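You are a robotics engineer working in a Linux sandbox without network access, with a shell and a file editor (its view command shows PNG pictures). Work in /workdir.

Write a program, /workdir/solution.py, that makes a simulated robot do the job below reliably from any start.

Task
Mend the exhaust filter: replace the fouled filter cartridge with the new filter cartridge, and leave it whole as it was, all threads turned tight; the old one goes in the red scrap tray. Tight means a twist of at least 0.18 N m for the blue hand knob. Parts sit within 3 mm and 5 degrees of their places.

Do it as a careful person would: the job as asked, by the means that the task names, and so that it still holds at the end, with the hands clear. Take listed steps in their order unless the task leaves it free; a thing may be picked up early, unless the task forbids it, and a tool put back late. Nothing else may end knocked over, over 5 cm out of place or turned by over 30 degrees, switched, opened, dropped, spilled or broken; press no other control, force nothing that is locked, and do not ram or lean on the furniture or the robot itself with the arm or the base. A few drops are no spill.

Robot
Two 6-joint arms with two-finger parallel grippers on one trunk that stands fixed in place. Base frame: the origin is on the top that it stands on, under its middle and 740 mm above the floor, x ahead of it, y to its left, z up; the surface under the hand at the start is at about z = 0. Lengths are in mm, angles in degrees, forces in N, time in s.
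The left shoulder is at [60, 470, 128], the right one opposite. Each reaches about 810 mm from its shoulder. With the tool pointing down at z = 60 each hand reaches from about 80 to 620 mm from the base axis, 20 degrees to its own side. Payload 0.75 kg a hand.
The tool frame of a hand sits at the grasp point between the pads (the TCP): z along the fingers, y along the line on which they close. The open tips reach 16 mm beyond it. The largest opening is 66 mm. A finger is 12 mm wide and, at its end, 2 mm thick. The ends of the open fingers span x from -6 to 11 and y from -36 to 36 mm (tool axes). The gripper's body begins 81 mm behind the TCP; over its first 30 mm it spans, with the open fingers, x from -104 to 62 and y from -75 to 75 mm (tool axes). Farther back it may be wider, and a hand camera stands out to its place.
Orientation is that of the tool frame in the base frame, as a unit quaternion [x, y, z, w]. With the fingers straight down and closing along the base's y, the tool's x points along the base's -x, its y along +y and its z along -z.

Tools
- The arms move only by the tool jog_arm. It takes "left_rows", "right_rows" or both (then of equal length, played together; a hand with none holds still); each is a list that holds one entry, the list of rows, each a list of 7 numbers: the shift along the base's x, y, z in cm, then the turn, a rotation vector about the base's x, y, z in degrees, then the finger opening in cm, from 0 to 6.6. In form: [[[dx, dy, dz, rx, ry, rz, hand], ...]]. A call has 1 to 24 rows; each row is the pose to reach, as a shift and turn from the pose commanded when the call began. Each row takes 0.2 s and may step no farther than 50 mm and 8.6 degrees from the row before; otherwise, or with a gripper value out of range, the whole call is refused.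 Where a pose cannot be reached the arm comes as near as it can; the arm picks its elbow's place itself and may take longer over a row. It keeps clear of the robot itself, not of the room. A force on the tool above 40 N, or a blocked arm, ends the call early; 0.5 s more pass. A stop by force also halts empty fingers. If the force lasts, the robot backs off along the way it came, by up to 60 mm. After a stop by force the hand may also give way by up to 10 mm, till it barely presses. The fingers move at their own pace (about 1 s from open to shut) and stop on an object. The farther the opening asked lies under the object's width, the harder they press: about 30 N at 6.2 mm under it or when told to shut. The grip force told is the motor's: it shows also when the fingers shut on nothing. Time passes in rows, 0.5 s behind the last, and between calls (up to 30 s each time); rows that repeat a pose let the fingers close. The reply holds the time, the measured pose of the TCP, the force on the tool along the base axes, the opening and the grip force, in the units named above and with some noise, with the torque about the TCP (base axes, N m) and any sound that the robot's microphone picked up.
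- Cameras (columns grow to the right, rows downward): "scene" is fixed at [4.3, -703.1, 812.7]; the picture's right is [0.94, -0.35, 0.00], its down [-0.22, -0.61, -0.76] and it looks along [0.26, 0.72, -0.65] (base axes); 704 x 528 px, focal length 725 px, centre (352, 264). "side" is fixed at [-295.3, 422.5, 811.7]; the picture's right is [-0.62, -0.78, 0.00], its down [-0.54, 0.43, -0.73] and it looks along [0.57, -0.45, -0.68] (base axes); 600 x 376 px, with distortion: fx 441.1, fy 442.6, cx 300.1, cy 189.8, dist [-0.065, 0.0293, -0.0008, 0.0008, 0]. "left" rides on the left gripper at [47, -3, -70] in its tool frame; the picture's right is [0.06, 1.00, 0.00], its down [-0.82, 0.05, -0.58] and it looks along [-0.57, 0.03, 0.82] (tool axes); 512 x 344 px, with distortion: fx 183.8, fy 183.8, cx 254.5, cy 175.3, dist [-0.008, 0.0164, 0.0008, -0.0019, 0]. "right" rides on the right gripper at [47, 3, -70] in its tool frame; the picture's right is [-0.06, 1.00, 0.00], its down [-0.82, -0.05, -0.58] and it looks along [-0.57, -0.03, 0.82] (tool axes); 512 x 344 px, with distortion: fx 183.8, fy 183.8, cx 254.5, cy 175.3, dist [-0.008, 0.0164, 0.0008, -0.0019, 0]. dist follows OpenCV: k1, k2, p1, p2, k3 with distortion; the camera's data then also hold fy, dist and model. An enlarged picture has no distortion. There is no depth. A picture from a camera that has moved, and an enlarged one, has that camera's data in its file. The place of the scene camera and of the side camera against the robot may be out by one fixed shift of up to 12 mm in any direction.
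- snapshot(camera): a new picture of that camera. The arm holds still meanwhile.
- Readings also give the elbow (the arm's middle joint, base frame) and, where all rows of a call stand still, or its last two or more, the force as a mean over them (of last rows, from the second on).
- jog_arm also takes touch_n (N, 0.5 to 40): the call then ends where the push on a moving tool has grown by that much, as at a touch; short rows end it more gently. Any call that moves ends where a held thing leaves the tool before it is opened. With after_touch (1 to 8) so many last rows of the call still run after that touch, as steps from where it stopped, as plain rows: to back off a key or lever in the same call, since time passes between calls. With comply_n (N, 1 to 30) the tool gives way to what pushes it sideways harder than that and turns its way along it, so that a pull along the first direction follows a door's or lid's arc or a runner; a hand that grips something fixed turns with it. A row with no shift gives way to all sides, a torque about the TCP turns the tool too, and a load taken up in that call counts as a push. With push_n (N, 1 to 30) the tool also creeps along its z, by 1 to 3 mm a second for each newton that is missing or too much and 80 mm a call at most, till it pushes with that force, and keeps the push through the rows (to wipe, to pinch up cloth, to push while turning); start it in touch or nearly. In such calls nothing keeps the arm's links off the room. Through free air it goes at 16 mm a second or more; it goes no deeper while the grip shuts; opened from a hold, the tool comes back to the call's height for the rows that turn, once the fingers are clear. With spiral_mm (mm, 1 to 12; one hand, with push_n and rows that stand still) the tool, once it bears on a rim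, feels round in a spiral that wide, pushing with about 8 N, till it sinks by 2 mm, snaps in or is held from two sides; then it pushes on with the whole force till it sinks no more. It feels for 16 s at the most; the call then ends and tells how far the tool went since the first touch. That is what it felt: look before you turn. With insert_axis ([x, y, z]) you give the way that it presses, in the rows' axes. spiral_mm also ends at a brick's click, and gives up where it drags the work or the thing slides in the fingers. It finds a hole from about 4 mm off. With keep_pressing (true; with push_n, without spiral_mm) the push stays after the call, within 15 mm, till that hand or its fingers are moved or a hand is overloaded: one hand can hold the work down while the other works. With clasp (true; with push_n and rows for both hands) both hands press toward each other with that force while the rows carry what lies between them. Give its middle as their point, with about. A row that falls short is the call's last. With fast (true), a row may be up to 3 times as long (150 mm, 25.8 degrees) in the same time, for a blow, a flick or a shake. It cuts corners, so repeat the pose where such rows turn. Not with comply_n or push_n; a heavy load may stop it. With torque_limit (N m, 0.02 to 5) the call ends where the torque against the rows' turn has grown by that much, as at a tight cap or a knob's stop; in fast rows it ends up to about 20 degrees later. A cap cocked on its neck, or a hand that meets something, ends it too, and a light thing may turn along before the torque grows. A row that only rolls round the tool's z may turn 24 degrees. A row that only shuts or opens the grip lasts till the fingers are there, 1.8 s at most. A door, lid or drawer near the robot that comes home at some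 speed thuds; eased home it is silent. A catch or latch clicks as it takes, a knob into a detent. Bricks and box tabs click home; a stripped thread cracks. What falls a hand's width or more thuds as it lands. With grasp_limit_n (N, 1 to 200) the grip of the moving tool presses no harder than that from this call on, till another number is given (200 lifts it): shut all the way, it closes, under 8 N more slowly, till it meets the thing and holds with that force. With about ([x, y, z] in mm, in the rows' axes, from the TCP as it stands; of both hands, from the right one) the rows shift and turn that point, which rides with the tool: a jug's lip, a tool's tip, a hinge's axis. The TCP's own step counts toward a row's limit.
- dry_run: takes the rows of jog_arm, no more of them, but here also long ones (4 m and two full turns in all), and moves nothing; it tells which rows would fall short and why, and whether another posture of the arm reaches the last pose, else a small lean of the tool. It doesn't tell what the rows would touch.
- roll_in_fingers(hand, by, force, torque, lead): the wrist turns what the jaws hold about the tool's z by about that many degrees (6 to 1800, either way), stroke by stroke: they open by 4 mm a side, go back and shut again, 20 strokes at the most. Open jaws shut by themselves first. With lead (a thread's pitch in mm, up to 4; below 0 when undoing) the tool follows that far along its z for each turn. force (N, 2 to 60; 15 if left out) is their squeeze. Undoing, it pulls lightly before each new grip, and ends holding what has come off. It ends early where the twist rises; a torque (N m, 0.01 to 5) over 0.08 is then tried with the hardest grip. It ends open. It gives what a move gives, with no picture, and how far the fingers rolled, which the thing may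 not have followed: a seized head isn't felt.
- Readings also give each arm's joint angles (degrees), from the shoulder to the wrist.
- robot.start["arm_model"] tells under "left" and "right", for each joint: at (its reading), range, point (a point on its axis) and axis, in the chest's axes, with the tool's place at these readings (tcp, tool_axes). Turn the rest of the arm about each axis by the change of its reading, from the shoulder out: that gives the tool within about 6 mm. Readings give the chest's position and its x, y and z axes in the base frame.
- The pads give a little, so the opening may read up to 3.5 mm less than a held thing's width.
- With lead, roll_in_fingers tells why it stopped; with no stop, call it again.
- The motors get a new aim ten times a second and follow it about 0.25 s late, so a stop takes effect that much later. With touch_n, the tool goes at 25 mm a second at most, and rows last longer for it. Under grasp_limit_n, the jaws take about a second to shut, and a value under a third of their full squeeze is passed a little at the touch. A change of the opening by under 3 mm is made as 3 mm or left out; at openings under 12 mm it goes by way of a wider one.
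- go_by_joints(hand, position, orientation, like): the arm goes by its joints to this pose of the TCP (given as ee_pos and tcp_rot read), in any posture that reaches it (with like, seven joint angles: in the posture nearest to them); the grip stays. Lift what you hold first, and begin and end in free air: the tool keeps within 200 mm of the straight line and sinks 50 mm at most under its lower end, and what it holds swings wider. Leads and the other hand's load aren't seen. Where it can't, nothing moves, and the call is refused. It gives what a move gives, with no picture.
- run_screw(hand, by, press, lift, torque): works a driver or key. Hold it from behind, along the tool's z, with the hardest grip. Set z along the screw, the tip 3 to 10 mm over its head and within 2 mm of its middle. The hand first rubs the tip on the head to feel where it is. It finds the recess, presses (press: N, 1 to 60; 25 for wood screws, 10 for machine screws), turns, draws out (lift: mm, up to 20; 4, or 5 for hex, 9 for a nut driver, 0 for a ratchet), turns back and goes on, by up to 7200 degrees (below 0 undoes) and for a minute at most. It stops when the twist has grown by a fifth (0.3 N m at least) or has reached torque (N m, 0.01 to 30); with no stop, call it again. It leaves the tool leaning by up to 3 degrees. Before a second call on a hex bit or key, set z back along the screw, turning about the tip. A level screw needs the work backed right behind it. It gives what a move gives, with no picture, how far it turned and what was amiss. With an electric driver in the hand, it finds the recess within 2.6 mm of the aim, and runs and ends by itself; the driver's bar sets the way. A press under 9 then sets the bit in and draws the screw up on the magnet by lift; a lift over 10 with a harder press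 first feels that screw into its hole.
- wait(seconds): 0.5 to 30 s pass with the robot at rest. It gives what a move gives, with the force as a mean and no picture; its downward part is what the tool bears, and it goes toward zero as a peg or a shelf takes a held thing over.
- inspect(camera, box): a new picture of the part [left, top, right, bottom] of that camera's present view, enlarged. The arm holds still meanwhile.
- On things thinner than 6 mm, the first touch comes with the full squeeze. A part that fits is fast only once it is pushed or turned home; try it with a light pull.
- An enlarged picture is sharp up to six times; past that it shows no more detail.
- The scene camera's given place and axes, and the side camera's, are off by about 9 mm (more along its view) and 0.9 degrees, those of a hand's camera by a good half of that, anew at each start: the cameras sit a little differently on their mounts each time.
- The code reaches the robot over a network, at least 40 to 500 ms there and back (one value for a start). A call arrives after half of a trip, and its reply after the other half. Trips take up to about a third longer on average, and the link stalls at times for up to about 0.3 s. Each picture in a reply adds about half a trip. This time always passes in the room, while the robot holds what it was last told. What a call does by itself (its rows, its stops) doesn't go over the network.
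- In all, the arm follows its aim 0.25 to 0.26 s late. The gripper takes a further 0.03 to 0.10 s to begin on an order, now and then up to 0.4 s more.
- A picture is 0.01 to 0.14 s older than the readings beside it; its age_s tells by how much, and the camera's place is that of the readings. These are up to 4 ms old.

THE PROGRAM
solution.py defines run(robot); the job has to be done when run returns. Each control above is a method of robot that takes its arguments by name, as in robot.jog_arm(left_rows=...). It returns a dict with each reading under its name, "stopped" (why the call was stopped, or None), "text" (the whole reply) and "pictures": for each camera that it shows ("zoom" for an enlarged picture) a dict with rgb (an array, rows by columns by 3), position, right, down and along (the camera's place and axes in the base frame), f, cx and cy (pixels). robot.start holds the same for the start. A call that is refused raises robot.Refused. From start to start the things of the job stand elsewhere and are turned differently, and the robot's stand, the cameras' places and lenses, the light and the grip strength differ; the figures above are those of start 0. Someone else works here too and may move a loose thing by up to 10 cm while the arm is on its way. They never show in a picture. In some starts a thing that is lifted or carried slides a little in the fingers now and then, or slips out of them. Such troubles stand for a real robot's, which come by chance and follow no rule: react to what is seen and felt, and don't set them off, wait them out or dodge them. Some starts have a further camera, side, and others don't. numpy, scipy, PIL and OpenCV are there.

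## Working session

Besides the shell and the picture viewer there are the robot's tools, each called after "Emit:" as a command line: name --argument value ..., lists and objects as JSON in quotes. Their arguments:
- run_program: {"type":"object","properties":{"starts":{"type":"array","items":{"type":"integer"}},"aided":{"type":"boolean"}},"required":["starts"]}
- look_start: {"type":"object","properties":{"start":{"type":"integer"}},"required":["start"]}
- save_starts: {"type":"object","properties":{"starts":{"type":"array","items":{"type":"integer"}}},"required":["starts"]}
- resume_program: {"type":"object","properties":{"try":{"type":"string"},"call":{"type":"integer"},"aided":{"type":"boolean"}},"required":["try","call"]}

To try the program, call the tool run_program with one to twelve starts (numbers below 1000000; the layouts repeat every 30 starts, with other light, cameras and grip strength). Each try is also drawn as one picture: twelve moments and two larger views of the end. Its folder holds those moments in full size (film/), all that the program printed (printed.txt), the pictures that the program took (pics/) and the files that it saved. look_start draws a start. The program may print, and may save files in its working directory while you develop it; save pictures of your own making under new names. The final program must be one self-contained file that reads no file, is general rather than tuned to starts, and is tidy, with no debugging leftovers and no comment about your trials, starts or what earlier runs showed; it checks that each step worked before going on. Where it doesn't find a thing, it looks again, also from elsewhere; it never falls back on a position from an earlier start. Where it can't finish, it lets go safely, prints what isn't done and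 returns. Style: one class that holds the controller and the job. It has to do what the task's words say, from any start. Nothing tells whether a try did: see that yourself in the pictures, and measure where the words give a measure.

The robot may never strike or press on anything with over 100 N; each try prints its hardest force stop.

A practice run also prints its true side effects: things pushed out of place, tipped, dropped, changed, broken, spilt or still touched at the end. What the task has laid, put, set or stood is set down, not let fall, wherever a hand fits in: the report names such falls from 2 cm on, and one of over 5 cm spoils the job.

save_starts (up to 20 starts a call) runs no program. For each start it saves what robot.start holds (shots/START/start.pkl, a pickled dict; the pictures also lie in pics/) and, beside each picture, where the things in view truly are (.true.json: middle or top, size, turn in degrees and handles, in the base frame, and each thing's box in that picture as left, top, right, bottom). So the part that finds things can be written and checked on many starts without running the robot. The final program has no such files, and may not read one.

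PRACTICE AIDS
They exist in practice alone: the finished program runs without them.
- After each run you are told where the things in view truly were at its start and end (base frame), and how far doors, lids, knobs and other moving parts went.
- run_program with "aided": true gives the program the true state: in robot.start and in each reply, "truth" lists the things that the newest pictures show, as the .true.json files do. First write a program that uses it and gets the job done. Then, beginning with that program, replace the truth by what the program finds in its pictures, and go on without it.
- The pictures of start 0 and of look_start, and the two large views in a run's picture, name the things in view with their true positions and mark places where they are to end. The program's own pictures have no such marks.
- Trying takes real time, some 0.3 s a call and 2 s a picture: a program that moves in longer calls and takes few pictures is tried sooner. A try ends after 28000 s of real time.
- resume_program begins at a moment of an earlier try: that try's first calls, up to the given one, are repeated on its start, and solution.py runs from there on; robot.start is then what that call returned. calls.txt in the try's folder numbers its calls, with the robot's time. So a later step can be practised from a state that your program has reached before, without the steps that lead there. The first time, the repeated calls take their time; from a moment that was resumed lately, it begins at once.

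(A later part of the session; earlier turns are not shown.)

```bash
cd /workdir; sed -n 1,480p src/p4_job.py
```

```text
# ------------------------------------------------------------------ the job

PLAY = np.array([0.1, 0.68, 0.42, 0.18, 0.18, 0.15])    # how far each joint's aim leads before it moves
OFFSET_SPREAD = np.array([1.5, 1.5, 1.5, 2.0, 2.0, 2.0])
MOUNT_SPREAD = np.array([3.5, 3.5, 3.5, 0.6, 0.6, 0.6])
OPEN, STROKE = 66.0, 320.0
TRAVEL_HEIGHT, HIGH = 210.0, 305.0    # of the tool: over the filter, and over everything on the table
TWIST_NEEDED, TWIST_AIM = 0.18, 0.36    # N m
SURE = 0.72    # merit of a fit that needs no rival
SHIFTS = [0 * UP] * 2 + [turn(angle * UP)[:, 0] * size    # aims to try, in turn, for a part that goes onto the rod
                         for size in (1.2, 2.4) for angle in (0, 120, 240, 180, 300, 60)]


class FilterJob:
    """Steers both arms by their hand cameras and changes the cartridge."""

    def __init__(self, robot):
        self.robot = robot
        self.arms = [self.make_arm("left", 1), self.make_arm("right", -1)]
        self.knob = self.make_part("knob", KNOB, seat=KNOB_SEAT, hold=22, balance=18.5, width=34)
        self.dome = self.make_part("dome", DOME, seat=SEAT, hold=64, balance=60, width=47)
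        self.old = self.make_part("fouled cartridge", CARTRIDGE, seat=SEAT, hold=60, balance=55, width=32)
        self.new = self.make_part("new cartridge", CARTRIDGE, seat=SEAT, hold=60, balance=55, width=32)
        self.parts = [self.knob, self.dome, self.old, self.new]
        self.base = self.tray = None
        self.tight = False
        self.sightings = []
        self.bare = np.zeros(TABLE.shape[:2], bool)
        self.clutter = np.zeros(TABLE.shape[:2])
        self.clutter_field = clearance_field(self.clutter + 1)

    def make_arm(self, name, side):
        start = self.robot.start
        model = start["arm_model"][name]
        points = np.array([*(model["point"][i] for i in (1, 3, 5)), model["tcp"]])
        return Record(name=name, side=side, shoulder=points[0] + start["chest position"],
                      links=norm(np.diff(points, axis=0), axis=1), offsets=np.zeros(6), sag=np.zeros(6),
                      opening=OPEN, held=None)

    @staticmethod
    def make_part(name, shape, seat, hold, balance, width):
        """seat is the height of the part's place. The fingers take it at hold above its foot if it stands,
        else at balance; width is their opening round it, and gape the opening with which they come to it."""
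        return Record(name=name, shape=shape, seat=seat, hold=hold, balance=balance, width=width,
                      gape=min(width + 20, OPEN), pose=None, tried=[])

    # -------------------------------------------------------------- moving

    def wake(self):
        """Learns where the arms stand and where their cameras are said to sit."""
        self.read(self.robot.wait(seconds=0.5))
        for arm in self.arms:
            arm.command = arm_pose(arm, arm.q)
            arm.lens = view_of(self.robot.snapshot(camera=arm.name)["pictures"][arm.name])
            arm.mount = arm.nominal_mount = inv(arm.command) @ arm.lens.pose

    def read(self, reply):
        for arm in self.arms:
            R = Rotation.from_quat(reply[arm.name + "_tcp_rot"]).as_matrix()
            arm.q = arm_joints(arm, frame(reply[arm.name + "_ee_pos"], R))
            arm.width = reply[arm.name + "_gripper_width"]
            arm.force = np.array(reply[arm.name + "_force"])
            arm.twist = -R[:, 2] @ reply[arm.name + "_wrist_torque"]

    @staticmethod
    def tool(arm):
        """Where the tool truly is."""
        return arm_pose(arm, arm.q + arm.offsets)

    def send(self, arm, moves, end, **options):
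        """Runs rows of (shift, turn) that end at this pose; False if the call was stopped on the way."""
        rows = [[*shift / 10, *rotvec, arm.opening / 10] for shift, rotvec in moves]
        reply = self.robot.jog_arm(**{arm.name + "_rows": [np.round(rows, 4).tolist()]}, **options)
        self.read(reply)
        stopped = reply["stopped"] or ""
        short = f"{arm.name} hand out of reach" in reply["text"]
        arm.command = arm_pose(arm, arm.q) if stopped else arm_pose(arm, arm.q + arm.sag) if short else end
        if arm.held and "left the tool" in stopped:
            raise LookupError(f"the {arm.held.name} has slipped")
        return not stopped and not short

    def jog(self, arm, aims):
        """Sends the motors through these poses, with more between any that lie too far apart."""
        poses = []
        for last, aim in zip([arm.command, *aims], aims):
            way = change_to(last, aim)
            count = int(max(norm(way[:3]) / 48, norm(way[3:]) / 8.4)) + 1
            poses += [nudged(last, way * (i + 1) / count) for i in range(count)]
        for chunk in np.array_split(poses, -(-len(poses) // 24)):
            back = inv(arm.command[:3, :3])
            moves = [((T - arm.command)[:3, 3], turn_of(T[:3, :3] @ back)) for T in chunk]
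            if not self.send(arm, moves, chunk[-1]):
                return False
        return True

    def roll(self, arm, angle, pace=22, **options):
        """Turns the last joint alone, by up to pace degrees a row."""
        angles = np.linspace(0, angle, int(np.ceil(abs(angle) / pace)) + 1)[1:]
        moves = [(np.zeros(3), a * arm.command[:3, 2]) for a in angles]
        return self.send(arm, moves, arm.command @ upright((0, 0, 0), angle), **options)

    def set_fingers(self, arm, opening):
        arm.opening = opening
        self.jog(arm, [arm.command] * 2)

    def follow(self, arm, path, free=True):
        """Takes the tool through these poses, each joint's aim leading by its play.

        What the aims still lead by at the end of a move through free air is put down to sag.
        """
        slack = np.clip((arm_joints(arm, arm.command) - arm.q - arm.sag) / PLAY, -1, 1)
        q, aims = arm.q, []
        for goal in [arm_joints(arm, T) - arm.offsets for T in path]:
            slack = np.clip(slack + (goal - q) / 0.06, -1, 1)
            aims.append(arm_pose(arm, goal + arm.sag + slack * PLAY))
            q = goal
        done = self.jog(arm, aims)
        if done and free:
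            lead = arm_joints(arm, arm.command) - arm.q
            arm.sag = np.clip(np.clip(arm.sag, lead - PLAY, lead + PLAY), -1.5, 1.5)
        return done

    def slide(self, arm, goal, pace=14, free=True):
        """Moves the tool straight to the goal, by up to pace mm a row."""
        begin = self.tool(arm)
        way = change_to(begin, goal)
        shares = eased(max(norm(way[:3]) / pace, norm(way[3:]) / 5))
        return self.follow(arm, [nudged(begin, share * way) for share in shares], free)

    def settle(self, arm, goal, point=(0, 0, 0), across=1.0, along=2.5, tries=6, pace=14):
        """Moves to the goal and corrects till this point of the tool frame is near enough to it."""
        self.slide(arm, goal, pace)
        for _ in range(tries):
            miss = change_to(goal, self.tool(arm), point)
            if norm(miss[:2]) < across and abs(miss[2]) < along and norm(miss[3:5]) < max(0.7, across / 2):
                return True
            short = arm_joints(arm, goal) - arm.offsets - arm.q
            begun = arm.q
            self.slide(arm, goal)
            stuck = (np.abs(arm.q - begun) < 0.4 * np.abs(short)) & (np.abs(short) > 0.12)
            arm.sag = arm.sag + 0.6 * stuck * np.clip(short, -0.5, 0.5)
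        return False

    def press(self, arm, goal, depth, pace=4):
        """Aims this far below the goal (above it, if negative); by how much the tool falls short."""
        aim = raised(goal, -depth)
        self.slide(arm, aim, pace, free=False)
        return abs(self.tool(arm)[2, 3] - aim[2, 3])

    def ease(self, arm):
        """Takes the strain off the arm where it stands."""
        self.jog(arm, [arm_pose(arm, arm.q + arm.sag)] * 2)

    def travel(self, arm, goal):
        """Moves up, over everything on the table, and down to the goal."""
        self.rest(self.arms[arm is self.arms[0]])
        self.swing(arm, goal)

    def swing(self, arm, goal):
        for least in (self.safe_height(arm), HIGH):
            height = next((z for z in np.arange(least, HIGH, 24) if self.clears(self.arc(arm, goal, z))), HIGH)
            if self.tool(arm)[2, 3] < height - 12:
                self.slide(arm, raised(self.tool(arm), height - self.tool(arm)[2, 3]), 20)
            if self.follow(arm, self.arc(arm, goal, height)):
                if goal[2, 3] < height:
                    self.slide(arm, goal, 20)
                return
        raise RuntimeError(f"the {arm.name} arm's way is blocked")

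    def arc(self, arm, goal, height):
        """The way that the joints take the tool to over the goal, no lower than the height."""
        begin, end = (raised(T, max(0, height - spare - T[2, 3])) for T, spare in ((self.tool(arm), 12), (goal, 0)))
        first, last = arm_joints(arm, begin), arm_joints(arm, end)
        samples = [arm_pose(arm, q) for q in np.linspace(first, last, 9)]
        steps = np.array([change_to(a, b) for a, b in zip(samples, samples[1:])])
        length = 8 * max(norm(steps[:, :3], axis=1).max() / 30, norm(steps[:, 3:], axis=1).max() / 6.5)
        path = [(arm_pose(arm, first + s * (last - first)), begin[2, 3] + s * (end[2, 3] - begin[2, 3]))
                for s in eased(length)]
        return [raised(T, max(0, z - T[2, 3])) for T, z in path]

    def clears(self, path):
        points = np.vstack([hand_points(OPEN), [0, 0, 65]])
        return all(clearance(self.clutter_field, put(T, points)) > 8 for T in path)

    @staticmethod
    def safe_height(arm):
        return max(TRAVEL_HEIGHT, ROD_TIP + 16 + arm.held.hold) if arm.held else TRAVEL_HEIGHT

    def rest(self, arm):
        home = pointing([230, 400 * arm.side, HIGH])
        if norm(self.tool(arm)[:3, 3] - home[:3, 3]) > 50:
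            self.swing(arm, home)

    # -------------------------------------------------------------- looking

    def look(self, arm, points=None):
        """A picture from the arm's camera, enlarged round these points if any are given."""
        if points is None:
            view = view_of(self.robot.snapshot(camera=arm.name)["pictures"][arm.name])
        else:
            arm.lens.pose = self.tool(arm) @ arm.mount
            pixels, size = project(arm.lens, points), arm.lens.size
            box = size * np.clip(np.max(np.ptp(pixels, axis=0) / size), 1 / 5, 1)
            corner = np.clip((pixels.min(0) + pixels.max(0) - box) / 2, 0, size - box)
            reply = self.robot.inspect(camera=arm.name, box=np.rint([*corner, *corner + box]).astype(int).tolist())
            view = view_of(reply["pictures"]["zoom"])
        view.arm, view.q = arm, arm_joints(arm, view.pose @ inv(arm.nominal_mount))
        arm.q = view.q
        view.pose = self.camera_of(view)
        if not arm.held:
            for side in (-1, 1):
                blank(view, put(self.tool(arm), finger_corners(side, arm.width, 6)))
        return view

    @staticmethod
    def camera_of(view):
        return arm_pose(view.arm, view.q + view.arm.offsets) @ view.arm.mount

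    def pose_of(self, part):
        holder = next((arm for arm in self.arms if arm.held is part), None)
        return self.tool(holder) @ holder.grip if holder else part.pose

    def hiders(self, subject):
        """The (shape, pose) pairs that may stand between a camera and the subject."""
        known = [(part.shape, self.pose_of(part)) for part in self.parts
                 if part is not subject and part.pose is not None]
        return known + [(CUP, self.base)] if self.base is not None else known

    def sight(self, arm, part, span=10):
        """Looks at a part where it is thought to be; its fitted pose, or None if it isn't there."""
        prior, others = self.pose_of(part), self.hiders(part)
        if self.on_rod(prior) and part is not self.knob:
            others.append((BASE, self.base))
        view = self.look(arm, surround(part.shape, prior, span + 3))
        steady = arm.held is not part and lean_of(prior) < 10
        spread = (4, 4, 3, 1, 1, 20) if steady else (3, 3, 4, 3, 3, 20)
        choices = [[raised(prior, rise) for rise in (-4, 0, 4)]]
        if arm.held is part:
            choices.append([self.tool(arm) @ frame([0, 0, slide], turn([0, swing, 0])) @ arm.grip
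                            for slide in (-14, -7, 0, 7, 14) for swing in (-24, -16, -8, 0, 8, 16, 24)])
        for priors in choices:
            seen = match(view, part.shape, turned(part.shape, priors), span, spread, others)
            if seen.support > 0.5 and seen.shown > 0.4:
                return seen.pose
        return None

    def sight_loose(self, arm, part, spot):
        """Looks closely at a spot of the table for the part, resting in any way; the merit and pose of the best fit."""
        shape = part.shape
        view = self.look(arm, surround(shape, upright(spot), 12 + shape.length / 2))
        best, pose = 0.0, None
        for lean, first in [(lean, first) for lean in shape.leans for first in ((0, 180) if lean % 180 else (0,))]:
            priors = turned(shape, rests(shape, spot, lean, np.arange(first, first + 180, 900 / shape.length)))
            span, sway = (14 + shape.length / 4, 6) if lean % 180 else (16, 1)
            seen = match(view, shape, priors, span, (4, 4, 3, sway, sway, 20), self.hiders(part))
            merit = seen.support * min(1, seen.shown / 0.8) - abs(lowest(shape, seen.pose) - 1) / 50
            if merit > best and (shape is not CARTRIDGE or is_brown(view, seen.pose) == (part is self.old)):
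                best, pose = merit, seen.pose
            if lean == 0 and best > SURE:
                break
        return best, pose

    def sight_around(self, arm, part, spot):
        """Looks over the table round the spot; the part's pose if it is there, else None."""
        self.travel(arm, self.watch_pose(arm, spot))
        view = self.look(arm)
        best, pose = 0.5, None
        for lean in (0,) if part is self.knob else (0, 90):
            places = guesses([view], part.shape, lean, spot, 170, self.hiders(part))
            for place in [place for place in places if self.has_room(place)][:2]:
                merit, seen = self.sight_loose(arm, part, place)
                if merit > best:
                    best, pose = merit, seen
                if best > SURE:
                    return pose
        return pose

    # -------------------------------------------------------------- getting to know the place

    def survey(self):
        views = []
        for y in (190, 110, 270):
            for arm in self.arms:
                for x in (320, 200, 80):
                    self.travel(arm, pointing([x, y * arm.side, 320]))
                    views.append(self.look(arm))
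            if self.find_filter(views):
                break
        else:
            raise RuntimeError("the filter was not found")
        for view in views:
            view.pose = self.camera_of(view)
        self.find_tray(views)
        self.locate(self.new, views)
        self.map_table(views)

    def knob_places(self, views):
        """Where blue spots of the knob's size would lie if they were the filter's knob, likeliest first."""
        spots = []
        for view in views:
            blue = (tint(cv2.GaussianBlur(view.rgb, (0, 0), 0.8), BLUE) > 0.55).astype(np.uint8)
            _, _, stats, centres = cv2.connectedComponentsWithStats(blue)
            for area, centre in zip(stats[1:, cv2.CC_STAT_AREA], centres[1:]):
                place = point_at(view, centre, KNOB_SEAT + 18)
                size = area / (np.pi * (17 * scale_at(view, place)) ** 2)
                if 0.5 < size < 2 and 80 < place[0] < 450 and abs(place[1]) < 350:
                    spots.append(place * (1, 1, 0))
        places = []
        while spots:
            near = max((norm(np.array(spots) - spot, axis=1) < 35 for spot in spots), key=np.sum)
            places.append(np.mean(np.array(spots)[near], axis=0))
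            spots = list(np.array(spots)[~near])
        return places

    def nearest_arm(self, point):
        return min(self.arms, key=lambda arm: norm(point - arm.shoulder))

    @staticmethod
    def watch_pose(arm, point, height=HIGH, roll=None):
        """A pose at this height that points the tool at the point.

        The camera looks along the base's x unless the last joint is given a roll.
        """
        heading = np.degrees(np.arctan2(*(point - arm.shoulder)[1::-1]))
        for tilt in range(0, 60, 5):
            pose = pointing(point, heading, tilt) @ frame([0, 0, (point[2] - height) / np.cos(np.radians(tilt))])
            if reach_margin(arm, pose) > 5:
                break
        return pose @ upright((0, 0, 0), heading if roll is None else roll * arm.side)

    def find_filter(self, views):
        """Finds the filter and, from its look in many pictures, how the arms' readings are out."""
        def sighted(arm, height, roll):
            self.travel(arm, self.watch_pose(arm, put(self.base, 70 * UP), height, roll))
            corners = [surround(BASE, self.base, 25 if self.sightings else 35), surround(KNOB, self.knob.pose, 15)]
            return self.sight_filter(self.look(arm, np.vstack(corners)))

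        for place in self.knob_places(views)[:3]:
            self.place_filter(upright(place))
            near = self.nearest_arm(place)
            if any(sighted(near, HIGH, roll) for roll in (0, 90)):
                for arm in (near, self.arms[near is self.arms[0]]):
                    for roll in (-60, 50, 160):
                        sighted(arm, 240, roll)
                for view in views:
                    self.sight_filter(view)
                return True
        return False

    def place_filter(self, base):
        self.base = base
        for part in (self.knob, self.dome, self.old):
            part.pose = raised(base, part.seat)

    def sight_filter(self, view):
        """Fits the shut filter's knob and plate in the view and takes them into the calibration."""
        view.pose = self.camera_of(view)
        knobs = turned(KNOB, [raised(self.knob.pose, rise) for rise in (-12, 0, 12)])
        knob = match(view, KNOB, knobs, 30, (8, 8, 8, 3, 3, 20))
        if knob.support < 0.5:
            return False
        shift = frame(put(knob.pose, KNOB.middle) - put(self.knob.pose, KNOB.middle))
        yaws = range(-6, 7, 3) if self.sightings else range(-90, 90, 5)
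        plates = [shift @ self.base @ upright((0, 0, 0), yaw) for yaw in yaws]
        others = [(shape, shift @ pose) for shape, pose in self.hiders(None)]
        plate = match(view, BASE, plates, 16, (8, 8, 8, 3, 3, 4), others)
        if plate.support < 0.6:
            return False
        if not self.sightings:
            self.base = upright(self.base[:3, 3], yaw_of(plate.pose))
        for seen, shape, seat, radius, loose in ((knob, KNOB, KNOB_SEAT, 17, 1e4), (plate, BASE, 0, 60, 0.02)):
            ray = put(seen.pose, shape.middle) - view.pose[:3, 3]
            depth = 0.4 * ray / scale_at(view, put(seen.pose, shape.middle)) / radius
            doubt = inv(seen.weight + 1e-4 * np.eye(6)) + np.diag([0.09, 0.09, 0.09, loose, loose, loose])
            doubt[:3, :3] += np.outer(depth, depth)
            self.sightings.append(Record(view=view, pose=inv(view.pose) @ seen.pose, seat=seat, pivot=shape.middle,
                                         whiten=np.linalg.cholesky(inv(doubt)).T))
        self.calibrate()
        return True

    def calibrate(self):
        """Solves for the joints' offsets, the cameras' mounts and the filter's place."""
        spread = np.tile(np.r_[OFFSET_SPREAD, MOUNT_SPREAD], 2)

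        def misses(x):
            for arm, own in zip(self.arms, x[3:].reshape(2, 12)):
                arm.offsets, arm.mount = own[:6], nudged(arm.nominal_mount, own[6:])
            self.place_filter(upright([*x[:2], 0], x[2]))
            rows = [s.whiten @ change_to(self.camera_of(s.view) @ s.pose, raised(self.base, s.seat), s.pivot)
                    for s in self.sightings]
            return np.concatenate([*(row / (1 + row @ row / 16) ** 0.25 for row in rows), x[3:] / spread])

        guess = [self.base[:2, 3], [yaw_of(self.base)]]
        for arm in self.arms:
            guess += [arm.offsets, change_to(arm.nominal_mount, arm.mount)]
        misses(least_squares(misses, np.concatenate(guess), method="lm", max_nfev=400).x)

    def map_table(self, views):
        """Works out which cells of the table are bare, and what height to allow for over the others."""
        bare, taken = np.zeros((2, *TABLE.shape[:2]))
        for view in views:
            plain, black = bare_pixels(view)
            bare += top_view(view, plain)
            taken += top_view(view, ~plain & ~black, others=self.hiders(None))
        self.bare = ndimage.binary_closing(bare > 2 * taken, iterations=2)
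        known = (distances_from(self.base[:3, 3]) < 75) | (distances_from(self.new.pose[:3, 3]) < 50) | \
            (beyond(self.tray, TRAY_SIZE, TABLE) < 30) | (distances_from(np.zeros(3)) < 80)
        self.clutter = clutter_heights(~self.bare & ~known & ((taken > 0) | (TABLE[..., 0] > 300)))
        self.clutter_field = clearance_field(np.maximum(self.clutter, 1))

    def find_tray(self, views=()):
        """Finds the scrap tray in the views or, failing that, by looking from several sides."""
        seen = tray_in(views)
        for shift in ((0, -120), (0, -120), (-90, -60), (90, -120), (0, 60), (-90, 60), (90, 60), (0, -350)):
            if seen.unlike < 0.22:
                break
            near = next(T for T in (seen.pose, self.tray, frame([250, 250, 0])) if T is not None)[:3, 3]
            arm = self.nearest_arm(near)
            self.travel(arm, self.watch_pose(arm, near + (*shift, 0)))
            seen = tray_in([self.look(arm)])
        if seen.unlike > 0.35:
            raise RuntimeError("the scrap tray was not found")
        self.tray = seen.pose

    def has_room(self, spot):
        """Whether a part could be at this spot without being inside the mast, the filter or another thing."""
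        taken = [put(part.pose, part.shape.middle) for part in self.parts if part.pose is not None]
        return beyond(self.base, (40, 110), spot) > 10 and norm(spot) > 45 and \
            clearance(self.clutter_field, spot[None] + 60 * UP) > 0 and all(norm((spot - t)[:2]) > 25 for t in taken)

    def find_on_rod(self, part):
        arm = self.nearest_arm(self.base[:3, 3])
        self.travel(arm, self.watch_pose(arm, put(self.base, 70 * UP), 240))
        for rise in (2, 14, 27):
            part.pose = raised(self.seat_of(part), rise)
            part.pose = self.sight(arm, part, span=6)
            if part.pose is not None and self.on_rod(part.pose):
                return True
        part.pose = None
        return False

    def locate(self, part, views=()):
        """Finds a part: on the rod, where it last was or the views suggest, or by looking all over the table."""
        last = self.base[:3, 3] if part.pose is None else put(part.pose, part.shape.middle) * (1, 1, 0)
        if part.pose is not None and norm(last - self.base[:3, 3]) < 60 and self.find_on_rod(part):
            return
        part.pose = None
        likely = guesses(views, part.shape, 0, np.array([200, 0, 0]), 380, self.hiders(part))
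        likely = [spot for spot in likely if self.has_room(spot)][:2] or [last]
        spots = [np.array([x, y, 0]) for x in (20, 170, 320) for y in (-380, -230, -80, 70, 220, 370)]
        for spot in likely + sorted(spots, key=lambda spot: norm(spot - likely[0])):
            part.pose = self.sight_around(self.nearest_arm(spot), part, spot)
            if part.pose is not None:
                return
        raise RuntimeError(f"the {part.name} was not found")

    # -------------------------------------------------------------- planning

    def obstacles(self, but):
        """The clearance field of everything but this part."""
        heights = self.clutter.copy()
        mast, rod = distances_from(np.zeros(3)), distances_from(self.base[:3, 3])
        columns = [*((distances_from(arm.shoulder) < 100, 330) for arm in self.arms),
                   (mast < 47, 50), (mast < 36, 110), (beyond(frame([-60, 0, 0]), (150, 44), TABLE) < 0, 330),
                   (np.abs(beyond(self.tray, TRAY_SIZE, TABLE) + 2) < 5, TRAY_RIM),
                   (beyond(self.base, (28, 123), TABLE) < 0, 42), (rod < 30, RIM), (rod < 5, ROD_TIP)]
        for part in self.parts:
            if part is not but and part.pose is not None:
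                corners = surround(part.shape, part.pose, 0)
                middle = put(part.pose, part.shape.middle)
                columns.append((distances_from(middle) < norm((corners - middle)[:, :2], axis=1).max(),
                                corners[:, 2].max()))
        for cells, height in columns:
            heights[cells] = np.maximum(heights[cells], height)
        return clearance_field(heights)

    def on_rod(self, pose):
        return norm((pose - self.base)[:2, 3]) < 8 and pose[2, 3] > SEAT - 10
```

```bash
cd /workdir; sed -n 481,943p src/p4_job.py; cat src/p5_run.py
```

```text
    def floor_at(self, point):
        """The height of what a thing at this point rests on."""
        return TRAY_FLOOR * (beyond(self.tray, TRAY_SIZE, point) < 0 or beyond(self.base, (67, 123), point) < 0)

    def hold_pose(self, part, way):
        """The tool pose that holds the resting part in this way, with the fingertips off the table.

        For a part that lies, the way's yaw counts from its heading.
        """
        point = put(part.pose, way.along * UP)
        tool = pointing(point, way.yaw + lies(part.pose) * heading_of(part.pose), way.tilt)
        sunk = max(0, self.floor_at(point) + 3 - put(tool, hand_points(0)[:4])[:, 2].min())
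        back = UP - tool[:3, 2]
        return frame(back / back[2] * sunk) @ tool

    def tool_cost(self, arm, part, tool, field, shut=False):
        """How awkward it is to bring the hand down to this pose; infinite if it can't be done."""
        points = put(tool, hand_points(0 if shut else part.gape))
        top = max(TRAVEL_HEIGHT, ROD_TIP + 16 + part.hold) - tool[2, 3]
        reach = min(reach_margin(arm, tool), reach_margin(arm, raised(tool, top)))
        room = np.inf if field is None else min(clearance(field, points), clearance(field, wrist_line(arm, tool)) - 50)
        if reach < 0 or room < 3 or points[:4, 2].min() < -3 or points[12:, 2].min() < 6:
            return np.inf
        facing = np.degrees(np.arctan2(tool[1, 1], -tool[0, 1])) - 90
        return max(0, 12 - reach) + max(0, 30 - room) + 6 * max(0, 10 - room) + abs(wrap(facing)) / 25

    def best_pose(self, arm, part, grip, place, field):
        """The cost and the pose of the held part at the place, spun to suit the arm best."""
        if not self.on_rod(place):
            poses = [spun(place, yaw) for yaw in range(0, 360, 15)]
            costs = [self.tool_cost(arm, part, pose @ inv(grip), field) for pose in poses]
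        elif part is self.knob:
            poses = [upright(place[:3, 3], yaw_of(self.knob_tool(arm, place, -STROKE / 2) @ grip))]
            askew = lean_of(grip) < 173 or norm(put(grip, part.hold * UP)[:2]) > 4.5
            costs = [np.inf if askew else self.tool_cost(arm, part, poses[0] @ inv(grip), None)]
        else:
            poses = [spun(place, yaw) for yaw in range(0, 360, 15)]
            costs = [self.tool_cost(arm, part, pose @ inv(grip), None) + 30 * (part is self.dome and i > 0)
                     for i, pose in enumerate(poses)]
        return min(costs), poses[int(np.argmin(costs))]

    def onward_cost(self, arm, part, grip, place, field):
        """How awkward it will be to bring the part, held this way, to the place; a stop on the way counts much."""
        cost = self.best_pose(arm, part, grip, place, field)[0] if place is not None and stands(part.pose) else np.inf
        for lean in part.shape.leans:
            if cost == np.inf:
                aside = laid(part.shape, grip, np.array([250, 200 * arm.side, 0]), lean)
                cost = self.best_pose(arm, part, grip, aside, None)[0] + tilt_cost(lean_of(aside @ inv(grip)) - 180)
                cost += 3 * lean + 100 * (place is not None)
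        return cost

    def ways(self, part):
        """The ways to take a resting part, in groups that differ by their yaw alone."""
        if stands(part.pose):
            alongs, tilts = [part.hold], range(0, 41, 8)
        else:
            alongs, tilts = [part.balance], range(-48, 49, 6)
            if lies(part.pose) and part is not self.knob:
                alongs.append(part.shape.length - part.balance)
        yaws = (0, 180) if lies(part.pose) else range(-180, 180, 15)
        return [[Record(arm=arm, along=along, tilt=tilt, yaw=yaw) for yaw in yaws]
                for along in alongs for tilt in tilts for arm in self.arms]

    def plan_pick(self, part, place):
        """The way to take the part, so that it can go on to the place; None if there is no way."""
        field = self.obstacles(part)
        near = None if self.on_rod(part.pose) else field
        plans = []
        for group in self.ways(part):
            costs = [self.tool_cost(way.arm, part, self.hold_pose(part, way), near) + tilt_cost(way.tilt) +
                     8 * part.tried.count((way.arm.name, way.yaw)) for way in group]
            plans += [(costs[i], group[i]) for i in np.argsort(costs)[:4]]
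        least, best = np.inf, None
        for cost, way in sorted(plans, key=lambda plan: plan[0]):
            if cost < least:
                grip = from_held_end(part.shape, inv(self.hold_pose(part, way)) @ part.pose)
                cost += self.onward_cost(way.arm, part, grip, place, field)
                least, best = (cost, way) if cost < least else (least, best)
        return best

    def plan_shove(self, part):
        """The arm and the tool's path for a push with shut fingers that brings the part into the open."""
        field, corners = self.obstacles(part), surround(part.shape, part.pose, 0)
        middle = put(part.pose, part.shape.middle)
        least, best = np.inf, None
        for heading, length in product(range(0, 360, 20), (45, 90)):
            ahead = turn(heading * UP)[:, 0]
            behind = middle + ahead * (np.min((corners - middle) @ ahead) - 18)
            behind[2] = self.floor_at(behind) + 22
            rooms = [clearance(field, corners + share * length * ahead) for share in (0, 0.5, 1)]
            if rooms[2] < rooms[0] + 3 or rooms[1] < rooms[0] - 3:
                continue
            for arm, yaw, tilt in product(self.arms, range(0, 360, 45), (0, 20, 40)):
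                path = [pointing(behind + d * ahead, yaw, tilt) for d in np.linspace(0, 14 + length, 4)]
                cost = max(self.tool_cost(arm, part, tool, field, shut=True) for tool in path) + \
                    tilt_cost(tilt) + length / 3 - 2 * min(rooms[2], 35)
                least, best = (cost, (arm, path)) if cost < least else (least, best)
        if best is None:
            raise RuntimeError(f"no hand can take the {part.name} where it is")
        return best

    def free_place(self, arm, part):
        """A pose on bare table, as upright as may be, at which the held part can be left and taken up again."""
        field = self.obstacles(part)
        room = np.minimum(ndimage.distance_transform_edt(self.bare) * CELL, field[..., 0])
        taker = self.nearest_arm(self.place_of(part)[:3, 3])
        shortcomings = [4 * (100 - room), 130 - TABLE[..., 0], distances_from(arm.shoulder) - 420,
                        6 * (distances_from(taker.shoulder) - 495)]
        for lean in part.shape.leans:
            cost = distances_from(self.base[:3, 3]) + np.maximum(0, shortcomings).sum(0)
            cost[room < 45] = np.inf
            places = []
            while len(places) < 30 and np.isfinite(cost.min()):
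                spot = TABLE[np.unravel_index(np.argmin(cost), cost.shape)]
                awkward, pose = self.best_pose(arm, part, arm.grip, laid(part.shape, arm.grip, spot, lean), field)
                places.append((awkward + cost.min() / 15 if awkward < 60 else np.inf, pose))
                cost[distances_from(spot) < 30] = np.inf
                if awkward < 15:
                    break
            least, pose = min(places, key=lambda place: place[0], default=(np.inf, None))
            if least < np.inf:
                return pose
        raise RuntimeError(f"there is no room to set the {part.name} down")

    # -------------------------------------------------------------- handling

    def pick(self, part, place):
        """Takes the part in a way that suits the place it will go to, and lifts it; gives the arm."""
        way = self.plan_pick(part, place)
        if way is None:
            self.shove(part)
            raise LookupError(f"the {part.name} had to be pushed")
        arm, tool = way.arm, self.hold_pose(part, way)
        part.tried.append((arm.name, way.yaw))
        above = surround(part.shape, part.pose, 0)[:, 2].max() - tool[2, 3] + 20
        arm.opening = part.gape
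        self.travel(arm, raised(tool, above + 40))
        for rise in (above + 6, 0):
            self.take_in(arm, part)
            self.settle(arm, raised(self.hold_pose(part, way), rise), across=1.5, tries=3)
        self.grasp(arm, part)
        part.tried.clear()
        self.lift(arm)
        return arm

    def shove(self, part):
        """Slowly pushes a fallen part away from what it lies against."""
        arm, (first, *_, last) = self.plan_shove(part)
        arm.opening = 0
        self.travel(arm, raised(first, 60))
        self.settle(arm, raised(first, 50), across=1.5, tries=3)
        self.slide(arm, first, 7)
        self.slide(arm, last, 4, free=False)
        self.slide(arm, raised(last, 70))
        part.pose = frame((last - first)[:3, 3]) @ part.pose

    def take_in(self, arm, part):
        """Checks that a resting part is where it is thought to be, and notes just where."""
        seen = self.sight(arm, part)
        if seen is None or not self.on_rod(seen) and abs(lowest(part.shape, seen) - self.floor_at(seen[:3, 3])) > 8:
            raise LookupError(f"the {part.name} is not where it was")
        part.pose = upright(seen[:3, 3], yaw_of(part.pose)) if stands(seen) else seen

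    def grasp(self, arm, part):
        self.set_fingers(arm, 0)
        if abs(arm.width - part.width) > 5:
            self.set_fingers(arm, part.gape)
            raise LookupError(f"the {part.name} is not between the fingers")
        arm.held, arm.grip = part, from_held_end(part.shape, inv(self.tool(arm)) @ part.pose)

    def lift(self, arm):
        tool = self.tool(arm)
        self.slide(arm, raised(tool, self.safe_height(arm) - tool[2, 3]), 9, free=False)
        self.check_grip(arm)

    def check_grip(self, arm):
        """Sees how the held part sits in the fingers."""
        part = arm.held
        if arm.width < part.width - 8:
            raise LookupError(f"the {part.name} has slipped")
        seen = self.sight(arm, part, span=7)
        if seen is not None:
            arm.grip = inv(self.tool(arm)) @ seen @ upright((0, 0, 0), -yaw_of(inv(self.pose_of(part)) @ seen))

    def release(self, arm):
        """Lets go of the held part and draws the hand back over it."""
        part = arm.held
        self.ease(arm)
        part.pose, arm.held = self.pose_of(part), None
        self.set_fingers(arm, part.gape)
        top = surround(part.shape, part.pose, 0)[:, 2].max()
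        self.slide(arm, raised(self.tool(arm), top + 55 - self.tool(arm)[2, 3]))

    def set_down(self, arm, place):
        """Puts the held part at the place and lets go once it rests there; False if something is in the way."""
        part = arm.held
        self.travel(arm, raised(place, 50) @ inv(arm.grip))
        self.check_grip(arm)
        tool = place @ inv(arm.grip)
        self.settle(arm, raised(tool, 45), across=4, along=4, tries=2)
        free = arm.force[2]
        if self.press(arm, tool, -10, pace=7) > 10 or arm.force[2] > free + 14:
            self.lift(arm)
            return False
        free = arm.force[2]
        for depth in (2, 6, 10):
            if self.press(arm, tool, depth) > 4 or arm.force[2] > free + 11:
                break
        self.release(arm)
        part.pose = frame([*part.pose[:2, 3], place[2, 3]], place[:3, :3])
        self.take_in(arm, part)
        return True

    def set_aside(self, arm):
        for _ in range(4):
            place = self.free_place(arm, arm.held)
            if self.set_down(arm, place):
                return
            self.bare &= distances_from(place[:3, 3]) > 50
        raise RuntimeError(f"the {arm.held.name} could not be set down")

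    def scrap(self, arm):
        """Stands the held part in the scrap tray, in its middle if that is free."""
        part = arm.held
        for x in (0, 0, 30, -30):
            self.find_tray()
            place = self.tray @ frame([x, 0, TRAY_FLOOR])
            if self.set_down(arm, self.best_pose(arm, part, arm.grip, place, self.obstacles(part))[1]):
                return self.find_tray()
        raise RuntimeError(f"the {part.name} could not be set down in the tray")

    def in_tray(self, part):
        middle = put(part.pose, part.shape.middle)
        return beyond(self.tray, TRAY_SIZE, middle) < -10 and lowest(part.shape, part.pose) < 14

    def seated(self, part):
        pose = self.pose_of(part)
        return self.on_rod(pose) and pose[2, 3] < part.seat + 4

    def seat_of(self, part):
        return raised(self.base, part.seat)

    def place_of(self, part):
        return raised(self.tray, TRAY_FLOOR) if part is self.old else self.seat_of(part)

    def sight_base(self, arm):
        """How the filter's base lies as this arm sees it from where it is now."""
        view = self.look(arm, surround(BASE, self.base, 10))
        seen = match(view, BASE, [self.base], 6, (2, 2, 2, 0.5, 0.5, 1), self.hiders(None))
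        return seen.pose if seen.support > 0.5 else self.base

    def line_up(self, arm):
        """Holds the part just over the rod; gives the pose at which it would be seated."""
        part = arm.held
        seat = self.best_pose(arm, part, arm.grip, self.seat_of(part), None)[1]
        over = raised(seat, ROD_TIP + 12 - part.seat) @ inv(arm.grip)
        aside = max((frame(over[:3, 1] * step) @ over for step in (-45, 45)), key=lambda T: reach_margin(arm, T))
        self.travel(arm, aside)
        seat = self.sight_base(arm) @ inv(self.base) @ seat
        self.slide(arm, over)
        self.check_grip(arm)
        self.settle(arm, raised(seat, ROD_TIP + 7 - part.seat) @ inv(arm.grip), arm.grip[:3, 3], 1.0, 3)
        return seat

    def thread(self, arm):
        """Lowers the held cartridge or dome over the rod onto its seat."""
        part = arm.held
        seat = self.line_up(arm)
        length = part.shape.length
        before = raised(seat, ROD_TIP - length + 13 - part.seat)
        self.slide(arm, before @ inv(arm.grip), 6, free=False)
        for shift in SHIFTS:
            self.check_grip(arm)
            self.settle(arm, frame(shift) @ before @ inv(arm.grip), put(arm.grip, length * UP), 0.7, 3)
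            self.press(arm, frame(shift) @ seat @ inv(arm.grip), 0.01 if part is self.dome else -16)
            if self.pose_of(part)[2, 3] < ROD_TIP - length - 3:
                self.press(arm, seat @ inv(arm.grip), 5)
                self.check_grip(arm)
                if self.seated(part):
                    self.release(arm)
                    return self.take_in(arm, part)
            self.slide(arm, before @ inv(arm.grip), 6, free=False)
        raise RuntimeError(f"the {part.name} would not go onto the rod")

    # -------------------------------------------------------------- the knob

    def knob_tool(self, arm, pose, roll):
        """The tool pose that holds the knob at its pose, at this angle of the last joint."""
        q = arm_joints(arm, pointing(put(pose, self.knob.hold * UP)))
        return arm_pose(arm, [*q[:5], roll])

    def comes_off(self, arm):
        """Pulls lightly at the held knob; True if it is seen to rise with the hand."""
        tool = self.tool(arm)
        for pull in (8, 13, 18):
            self.press(arm, tool, -pull)
            rise = self.tool(arm)[2, 3] - tool[2, 3]
            if rise > 5 or arm.force[2] < -13:
                break
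        if rise > 2:
            self.check_grip(arm)
            if self.pose_of(self.knob)[2, 3] > THREAD_TOP + 1.8:
                return True
        self.ease(arm)
        return False

    def take_knob(self, arm, roll):
        """Takes a fresh hold of the knob on the rod, with the last joint at this angle."""
        arm.opening = self.knob.gape
        if arm.held:
            arm.held = None
            self.set_fingers(arm, self.knob.gape)
            self.roll(arm, roll - arm.q[5] - arm.offsets[5])
        else:
            self.travel(arm, raised(self.knob_tool(arm, self.knob.pose, roll), 40))
        self.settle(arm, self.knob_tool(arm, self.knob.pose, roll), across=1.2, along=2, tries=4)
        self.grasp(arm, self.knob)

    def turn_knob(self, arm, angle, pace=22, **options):
        """Turns the held knob clockwise by this angle and keeps count of its height."""
        begun = arm.q[5]
        done = self.roll(arm, angle, pace, **options)
        self.knob.pose = raised(self.knob.pose, (begun - arm.q[5]) * PITCH / 360)
        return done

    def unscrew(self):
        """Turns the knob off the rod and lifts it; gives the arm."""
        arm = self.nearest_arm(self.base[:3, 3])
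        for _ in range(16):
            self.take_knob(arm, STROKE / 2)
            self.turn_knob(arm, -STROKE)
            if self.knob.pose[2, 3] > KNOB_SEAT + 3 and self.comes_off(arm):
                self.lift(arm)
                return arm
        raise RuntimeError("the knob would not come off")

    def start_thread(self, arm):
        """Sets the held knob on the rod and turns it till the thread holds it."""
        for shift in SHIFTS:
            seat = frame(shift) @ self.line_up(arm)
            tool = raised(seat, THREAD_TOP - KNOB_SEAT) @ inv(arm.grip)
            self.settle(arm, raised(tool, 8), arm.grip[:3, 3], 0.7, 2)
            self.press(arm, tool, 5)
            self.roll(arm, STROKE, 15)
            self.ease(arm)
            if not self.comes_off(arm):
                self.knob.pose = raised(self.base, THREAD_TOP - PITCH * STROKE / 360)
                return
        raise RuntimeError("the knob's thread would not take")

    def screw(self, arm):
        """Starts the held knob on the rod, runs it down and tightens it."""
        self.start_thread(arm)
        while self.knob.pose[2, 3] > KNOB_SEAT + 1.8 * PITCH:
            self.take_knob(arm, -STROKE / 2)
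            self.turn_knob(arm, STROKE)
        self.tighten(arm)

    def run_down(self, arm, running):
        """Turns the held knob slowly for one stroke and notes the twists; True once it bears on the dome."""
        while arm.q[5] < 100:
            if not self.turn_knob(arm, 60, 4, torque_limit=0.12) or running and arm.twist > np.median(running) + 0.15:
                return True
            running.append(arm.twist)
        return False

    def tighten(self, arm):
        """Turns the knob on the rod till the twist, less what it took running free, is well over the need."""
        running = []
        for _ in range(12):
            self.take_knob(arm, -STROKE / 2)
            if self.knob.pose[2, 3] > KNOB_SEAT + 4:
                self.press(arm, self.tool(arm), 4)
            if not self.run_down(arm, running):
                continue
            free, twist = np.median(running or [0.1]), 0.0
            for _ in range(16):
                if twist < TWIST_AIM and arm.q[5] < 165:
                    self.turn_knob(arm, 3, 3)
                    twist = max(twist, arm.twist - free)
            if twist > TWIST_NEEDED + 0.08:
                self.release(arm)
                self.take_in(arm, self.knob)
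                self.tight = True
                return
        raise RuntimeError("the knob would not come tight")

    # -------------------------------------------------------------- the job

    def recover(self, part):
        """After a slip or a miss: frees the hands and finds the part again."""
        for arm in self.arms:
            if arm.held:
                part.pose, arm.held = self.pose_of(part), None
                self.set_fingers(arm, part.gape)
            arm.opening = OPEN
        self.locate(part)

    def carry(self, part, finish):
        """Takes the part and has finish put it in its place; if the hold doesn't suit that, it is set aside."""
        place = self.place_of(part)
        arm = self.pick(part, place)
        if stands(part.pose) and self.best_pose(arm, part, arm.grip, place, None)[0] < np.inf:
            finish(arm)
        else:
            self.set_aside(arm)

    def persist(self, part, step, done):
        """Repeats a step with this part till it is done, finding the part again whenever it is lost."""
        for _ in range(20):
            try:
                step()
            except LookupError:
                self.recover(part)
            if done(part):
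                return
        raise RuntimeError(f"the {part.name} could not be brought to its place")

    def refit_knob(self):
        if self.on_rod(self.knob.pose):
            self.tighten(self.nearest_arm(self.base[:3, 3]))
        else:
            self.carry(self.knob, self.screw)

    def steps(self):
        """The job in its order: what to do, with which part, how, and how to tell that it is done."""
        knob, dome, old, new = self.parts

        def off(part):
            return not self.on_rod(part.pose)

        return [
            ("take the knob off", knob, lambda: self.set_aside(self.unscrew()), off),
            ("take the dome off", dome, lambda: self.set_aside(self.pick(dome, None)), off),
            ("put the fouled cartridge in the tray", old, lambda: self.carry(old, self.scrap), self.in_tray),
            ("fit the new cartridge", new, lambda: self.carry(new, self.thread), self.seated),
            ("fit the dome", dome, lambda: self.carry(dome, self.thread), self.seated),
            ("screw the knob tight", knob, self.refit_knob, lambda _: self.tight)]

    def withdraw(self):
        """Sets down whatever a hand still holds and takes both hands clear."""
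        for arm in self.arms:
            with suppress(LookupError, RuntimeError, self.robot.Refused):
                if arm.held is self.knob and self.on_rod(self.knob.pose) and self.pose_of(self.knob)[2, 3] < ROD_TIP:
                    self.release(arm)
                elif arm.held:
                    self.set_aside(arm)
            with suppress(LookupError, RuntimeError, self.robot.Refused):
                self.rest(arm)

    def work(self):
        todo = self.steps()
        self.wake()
        try:
            self.survey()
            while todo:
                self.persist(*todo[0][1:])
                del todo[0]
            print("The cartridge is changed and the knob is tight.")
        except (RuntimeError, self.robot.Refused) as trouble:
            print(f"Stopped because {trouble}. Not done: {', '.join(step[0] for step in todo)}.")
        self.withdraw()


def run(robot):
    FilterJob(robot).work()
```

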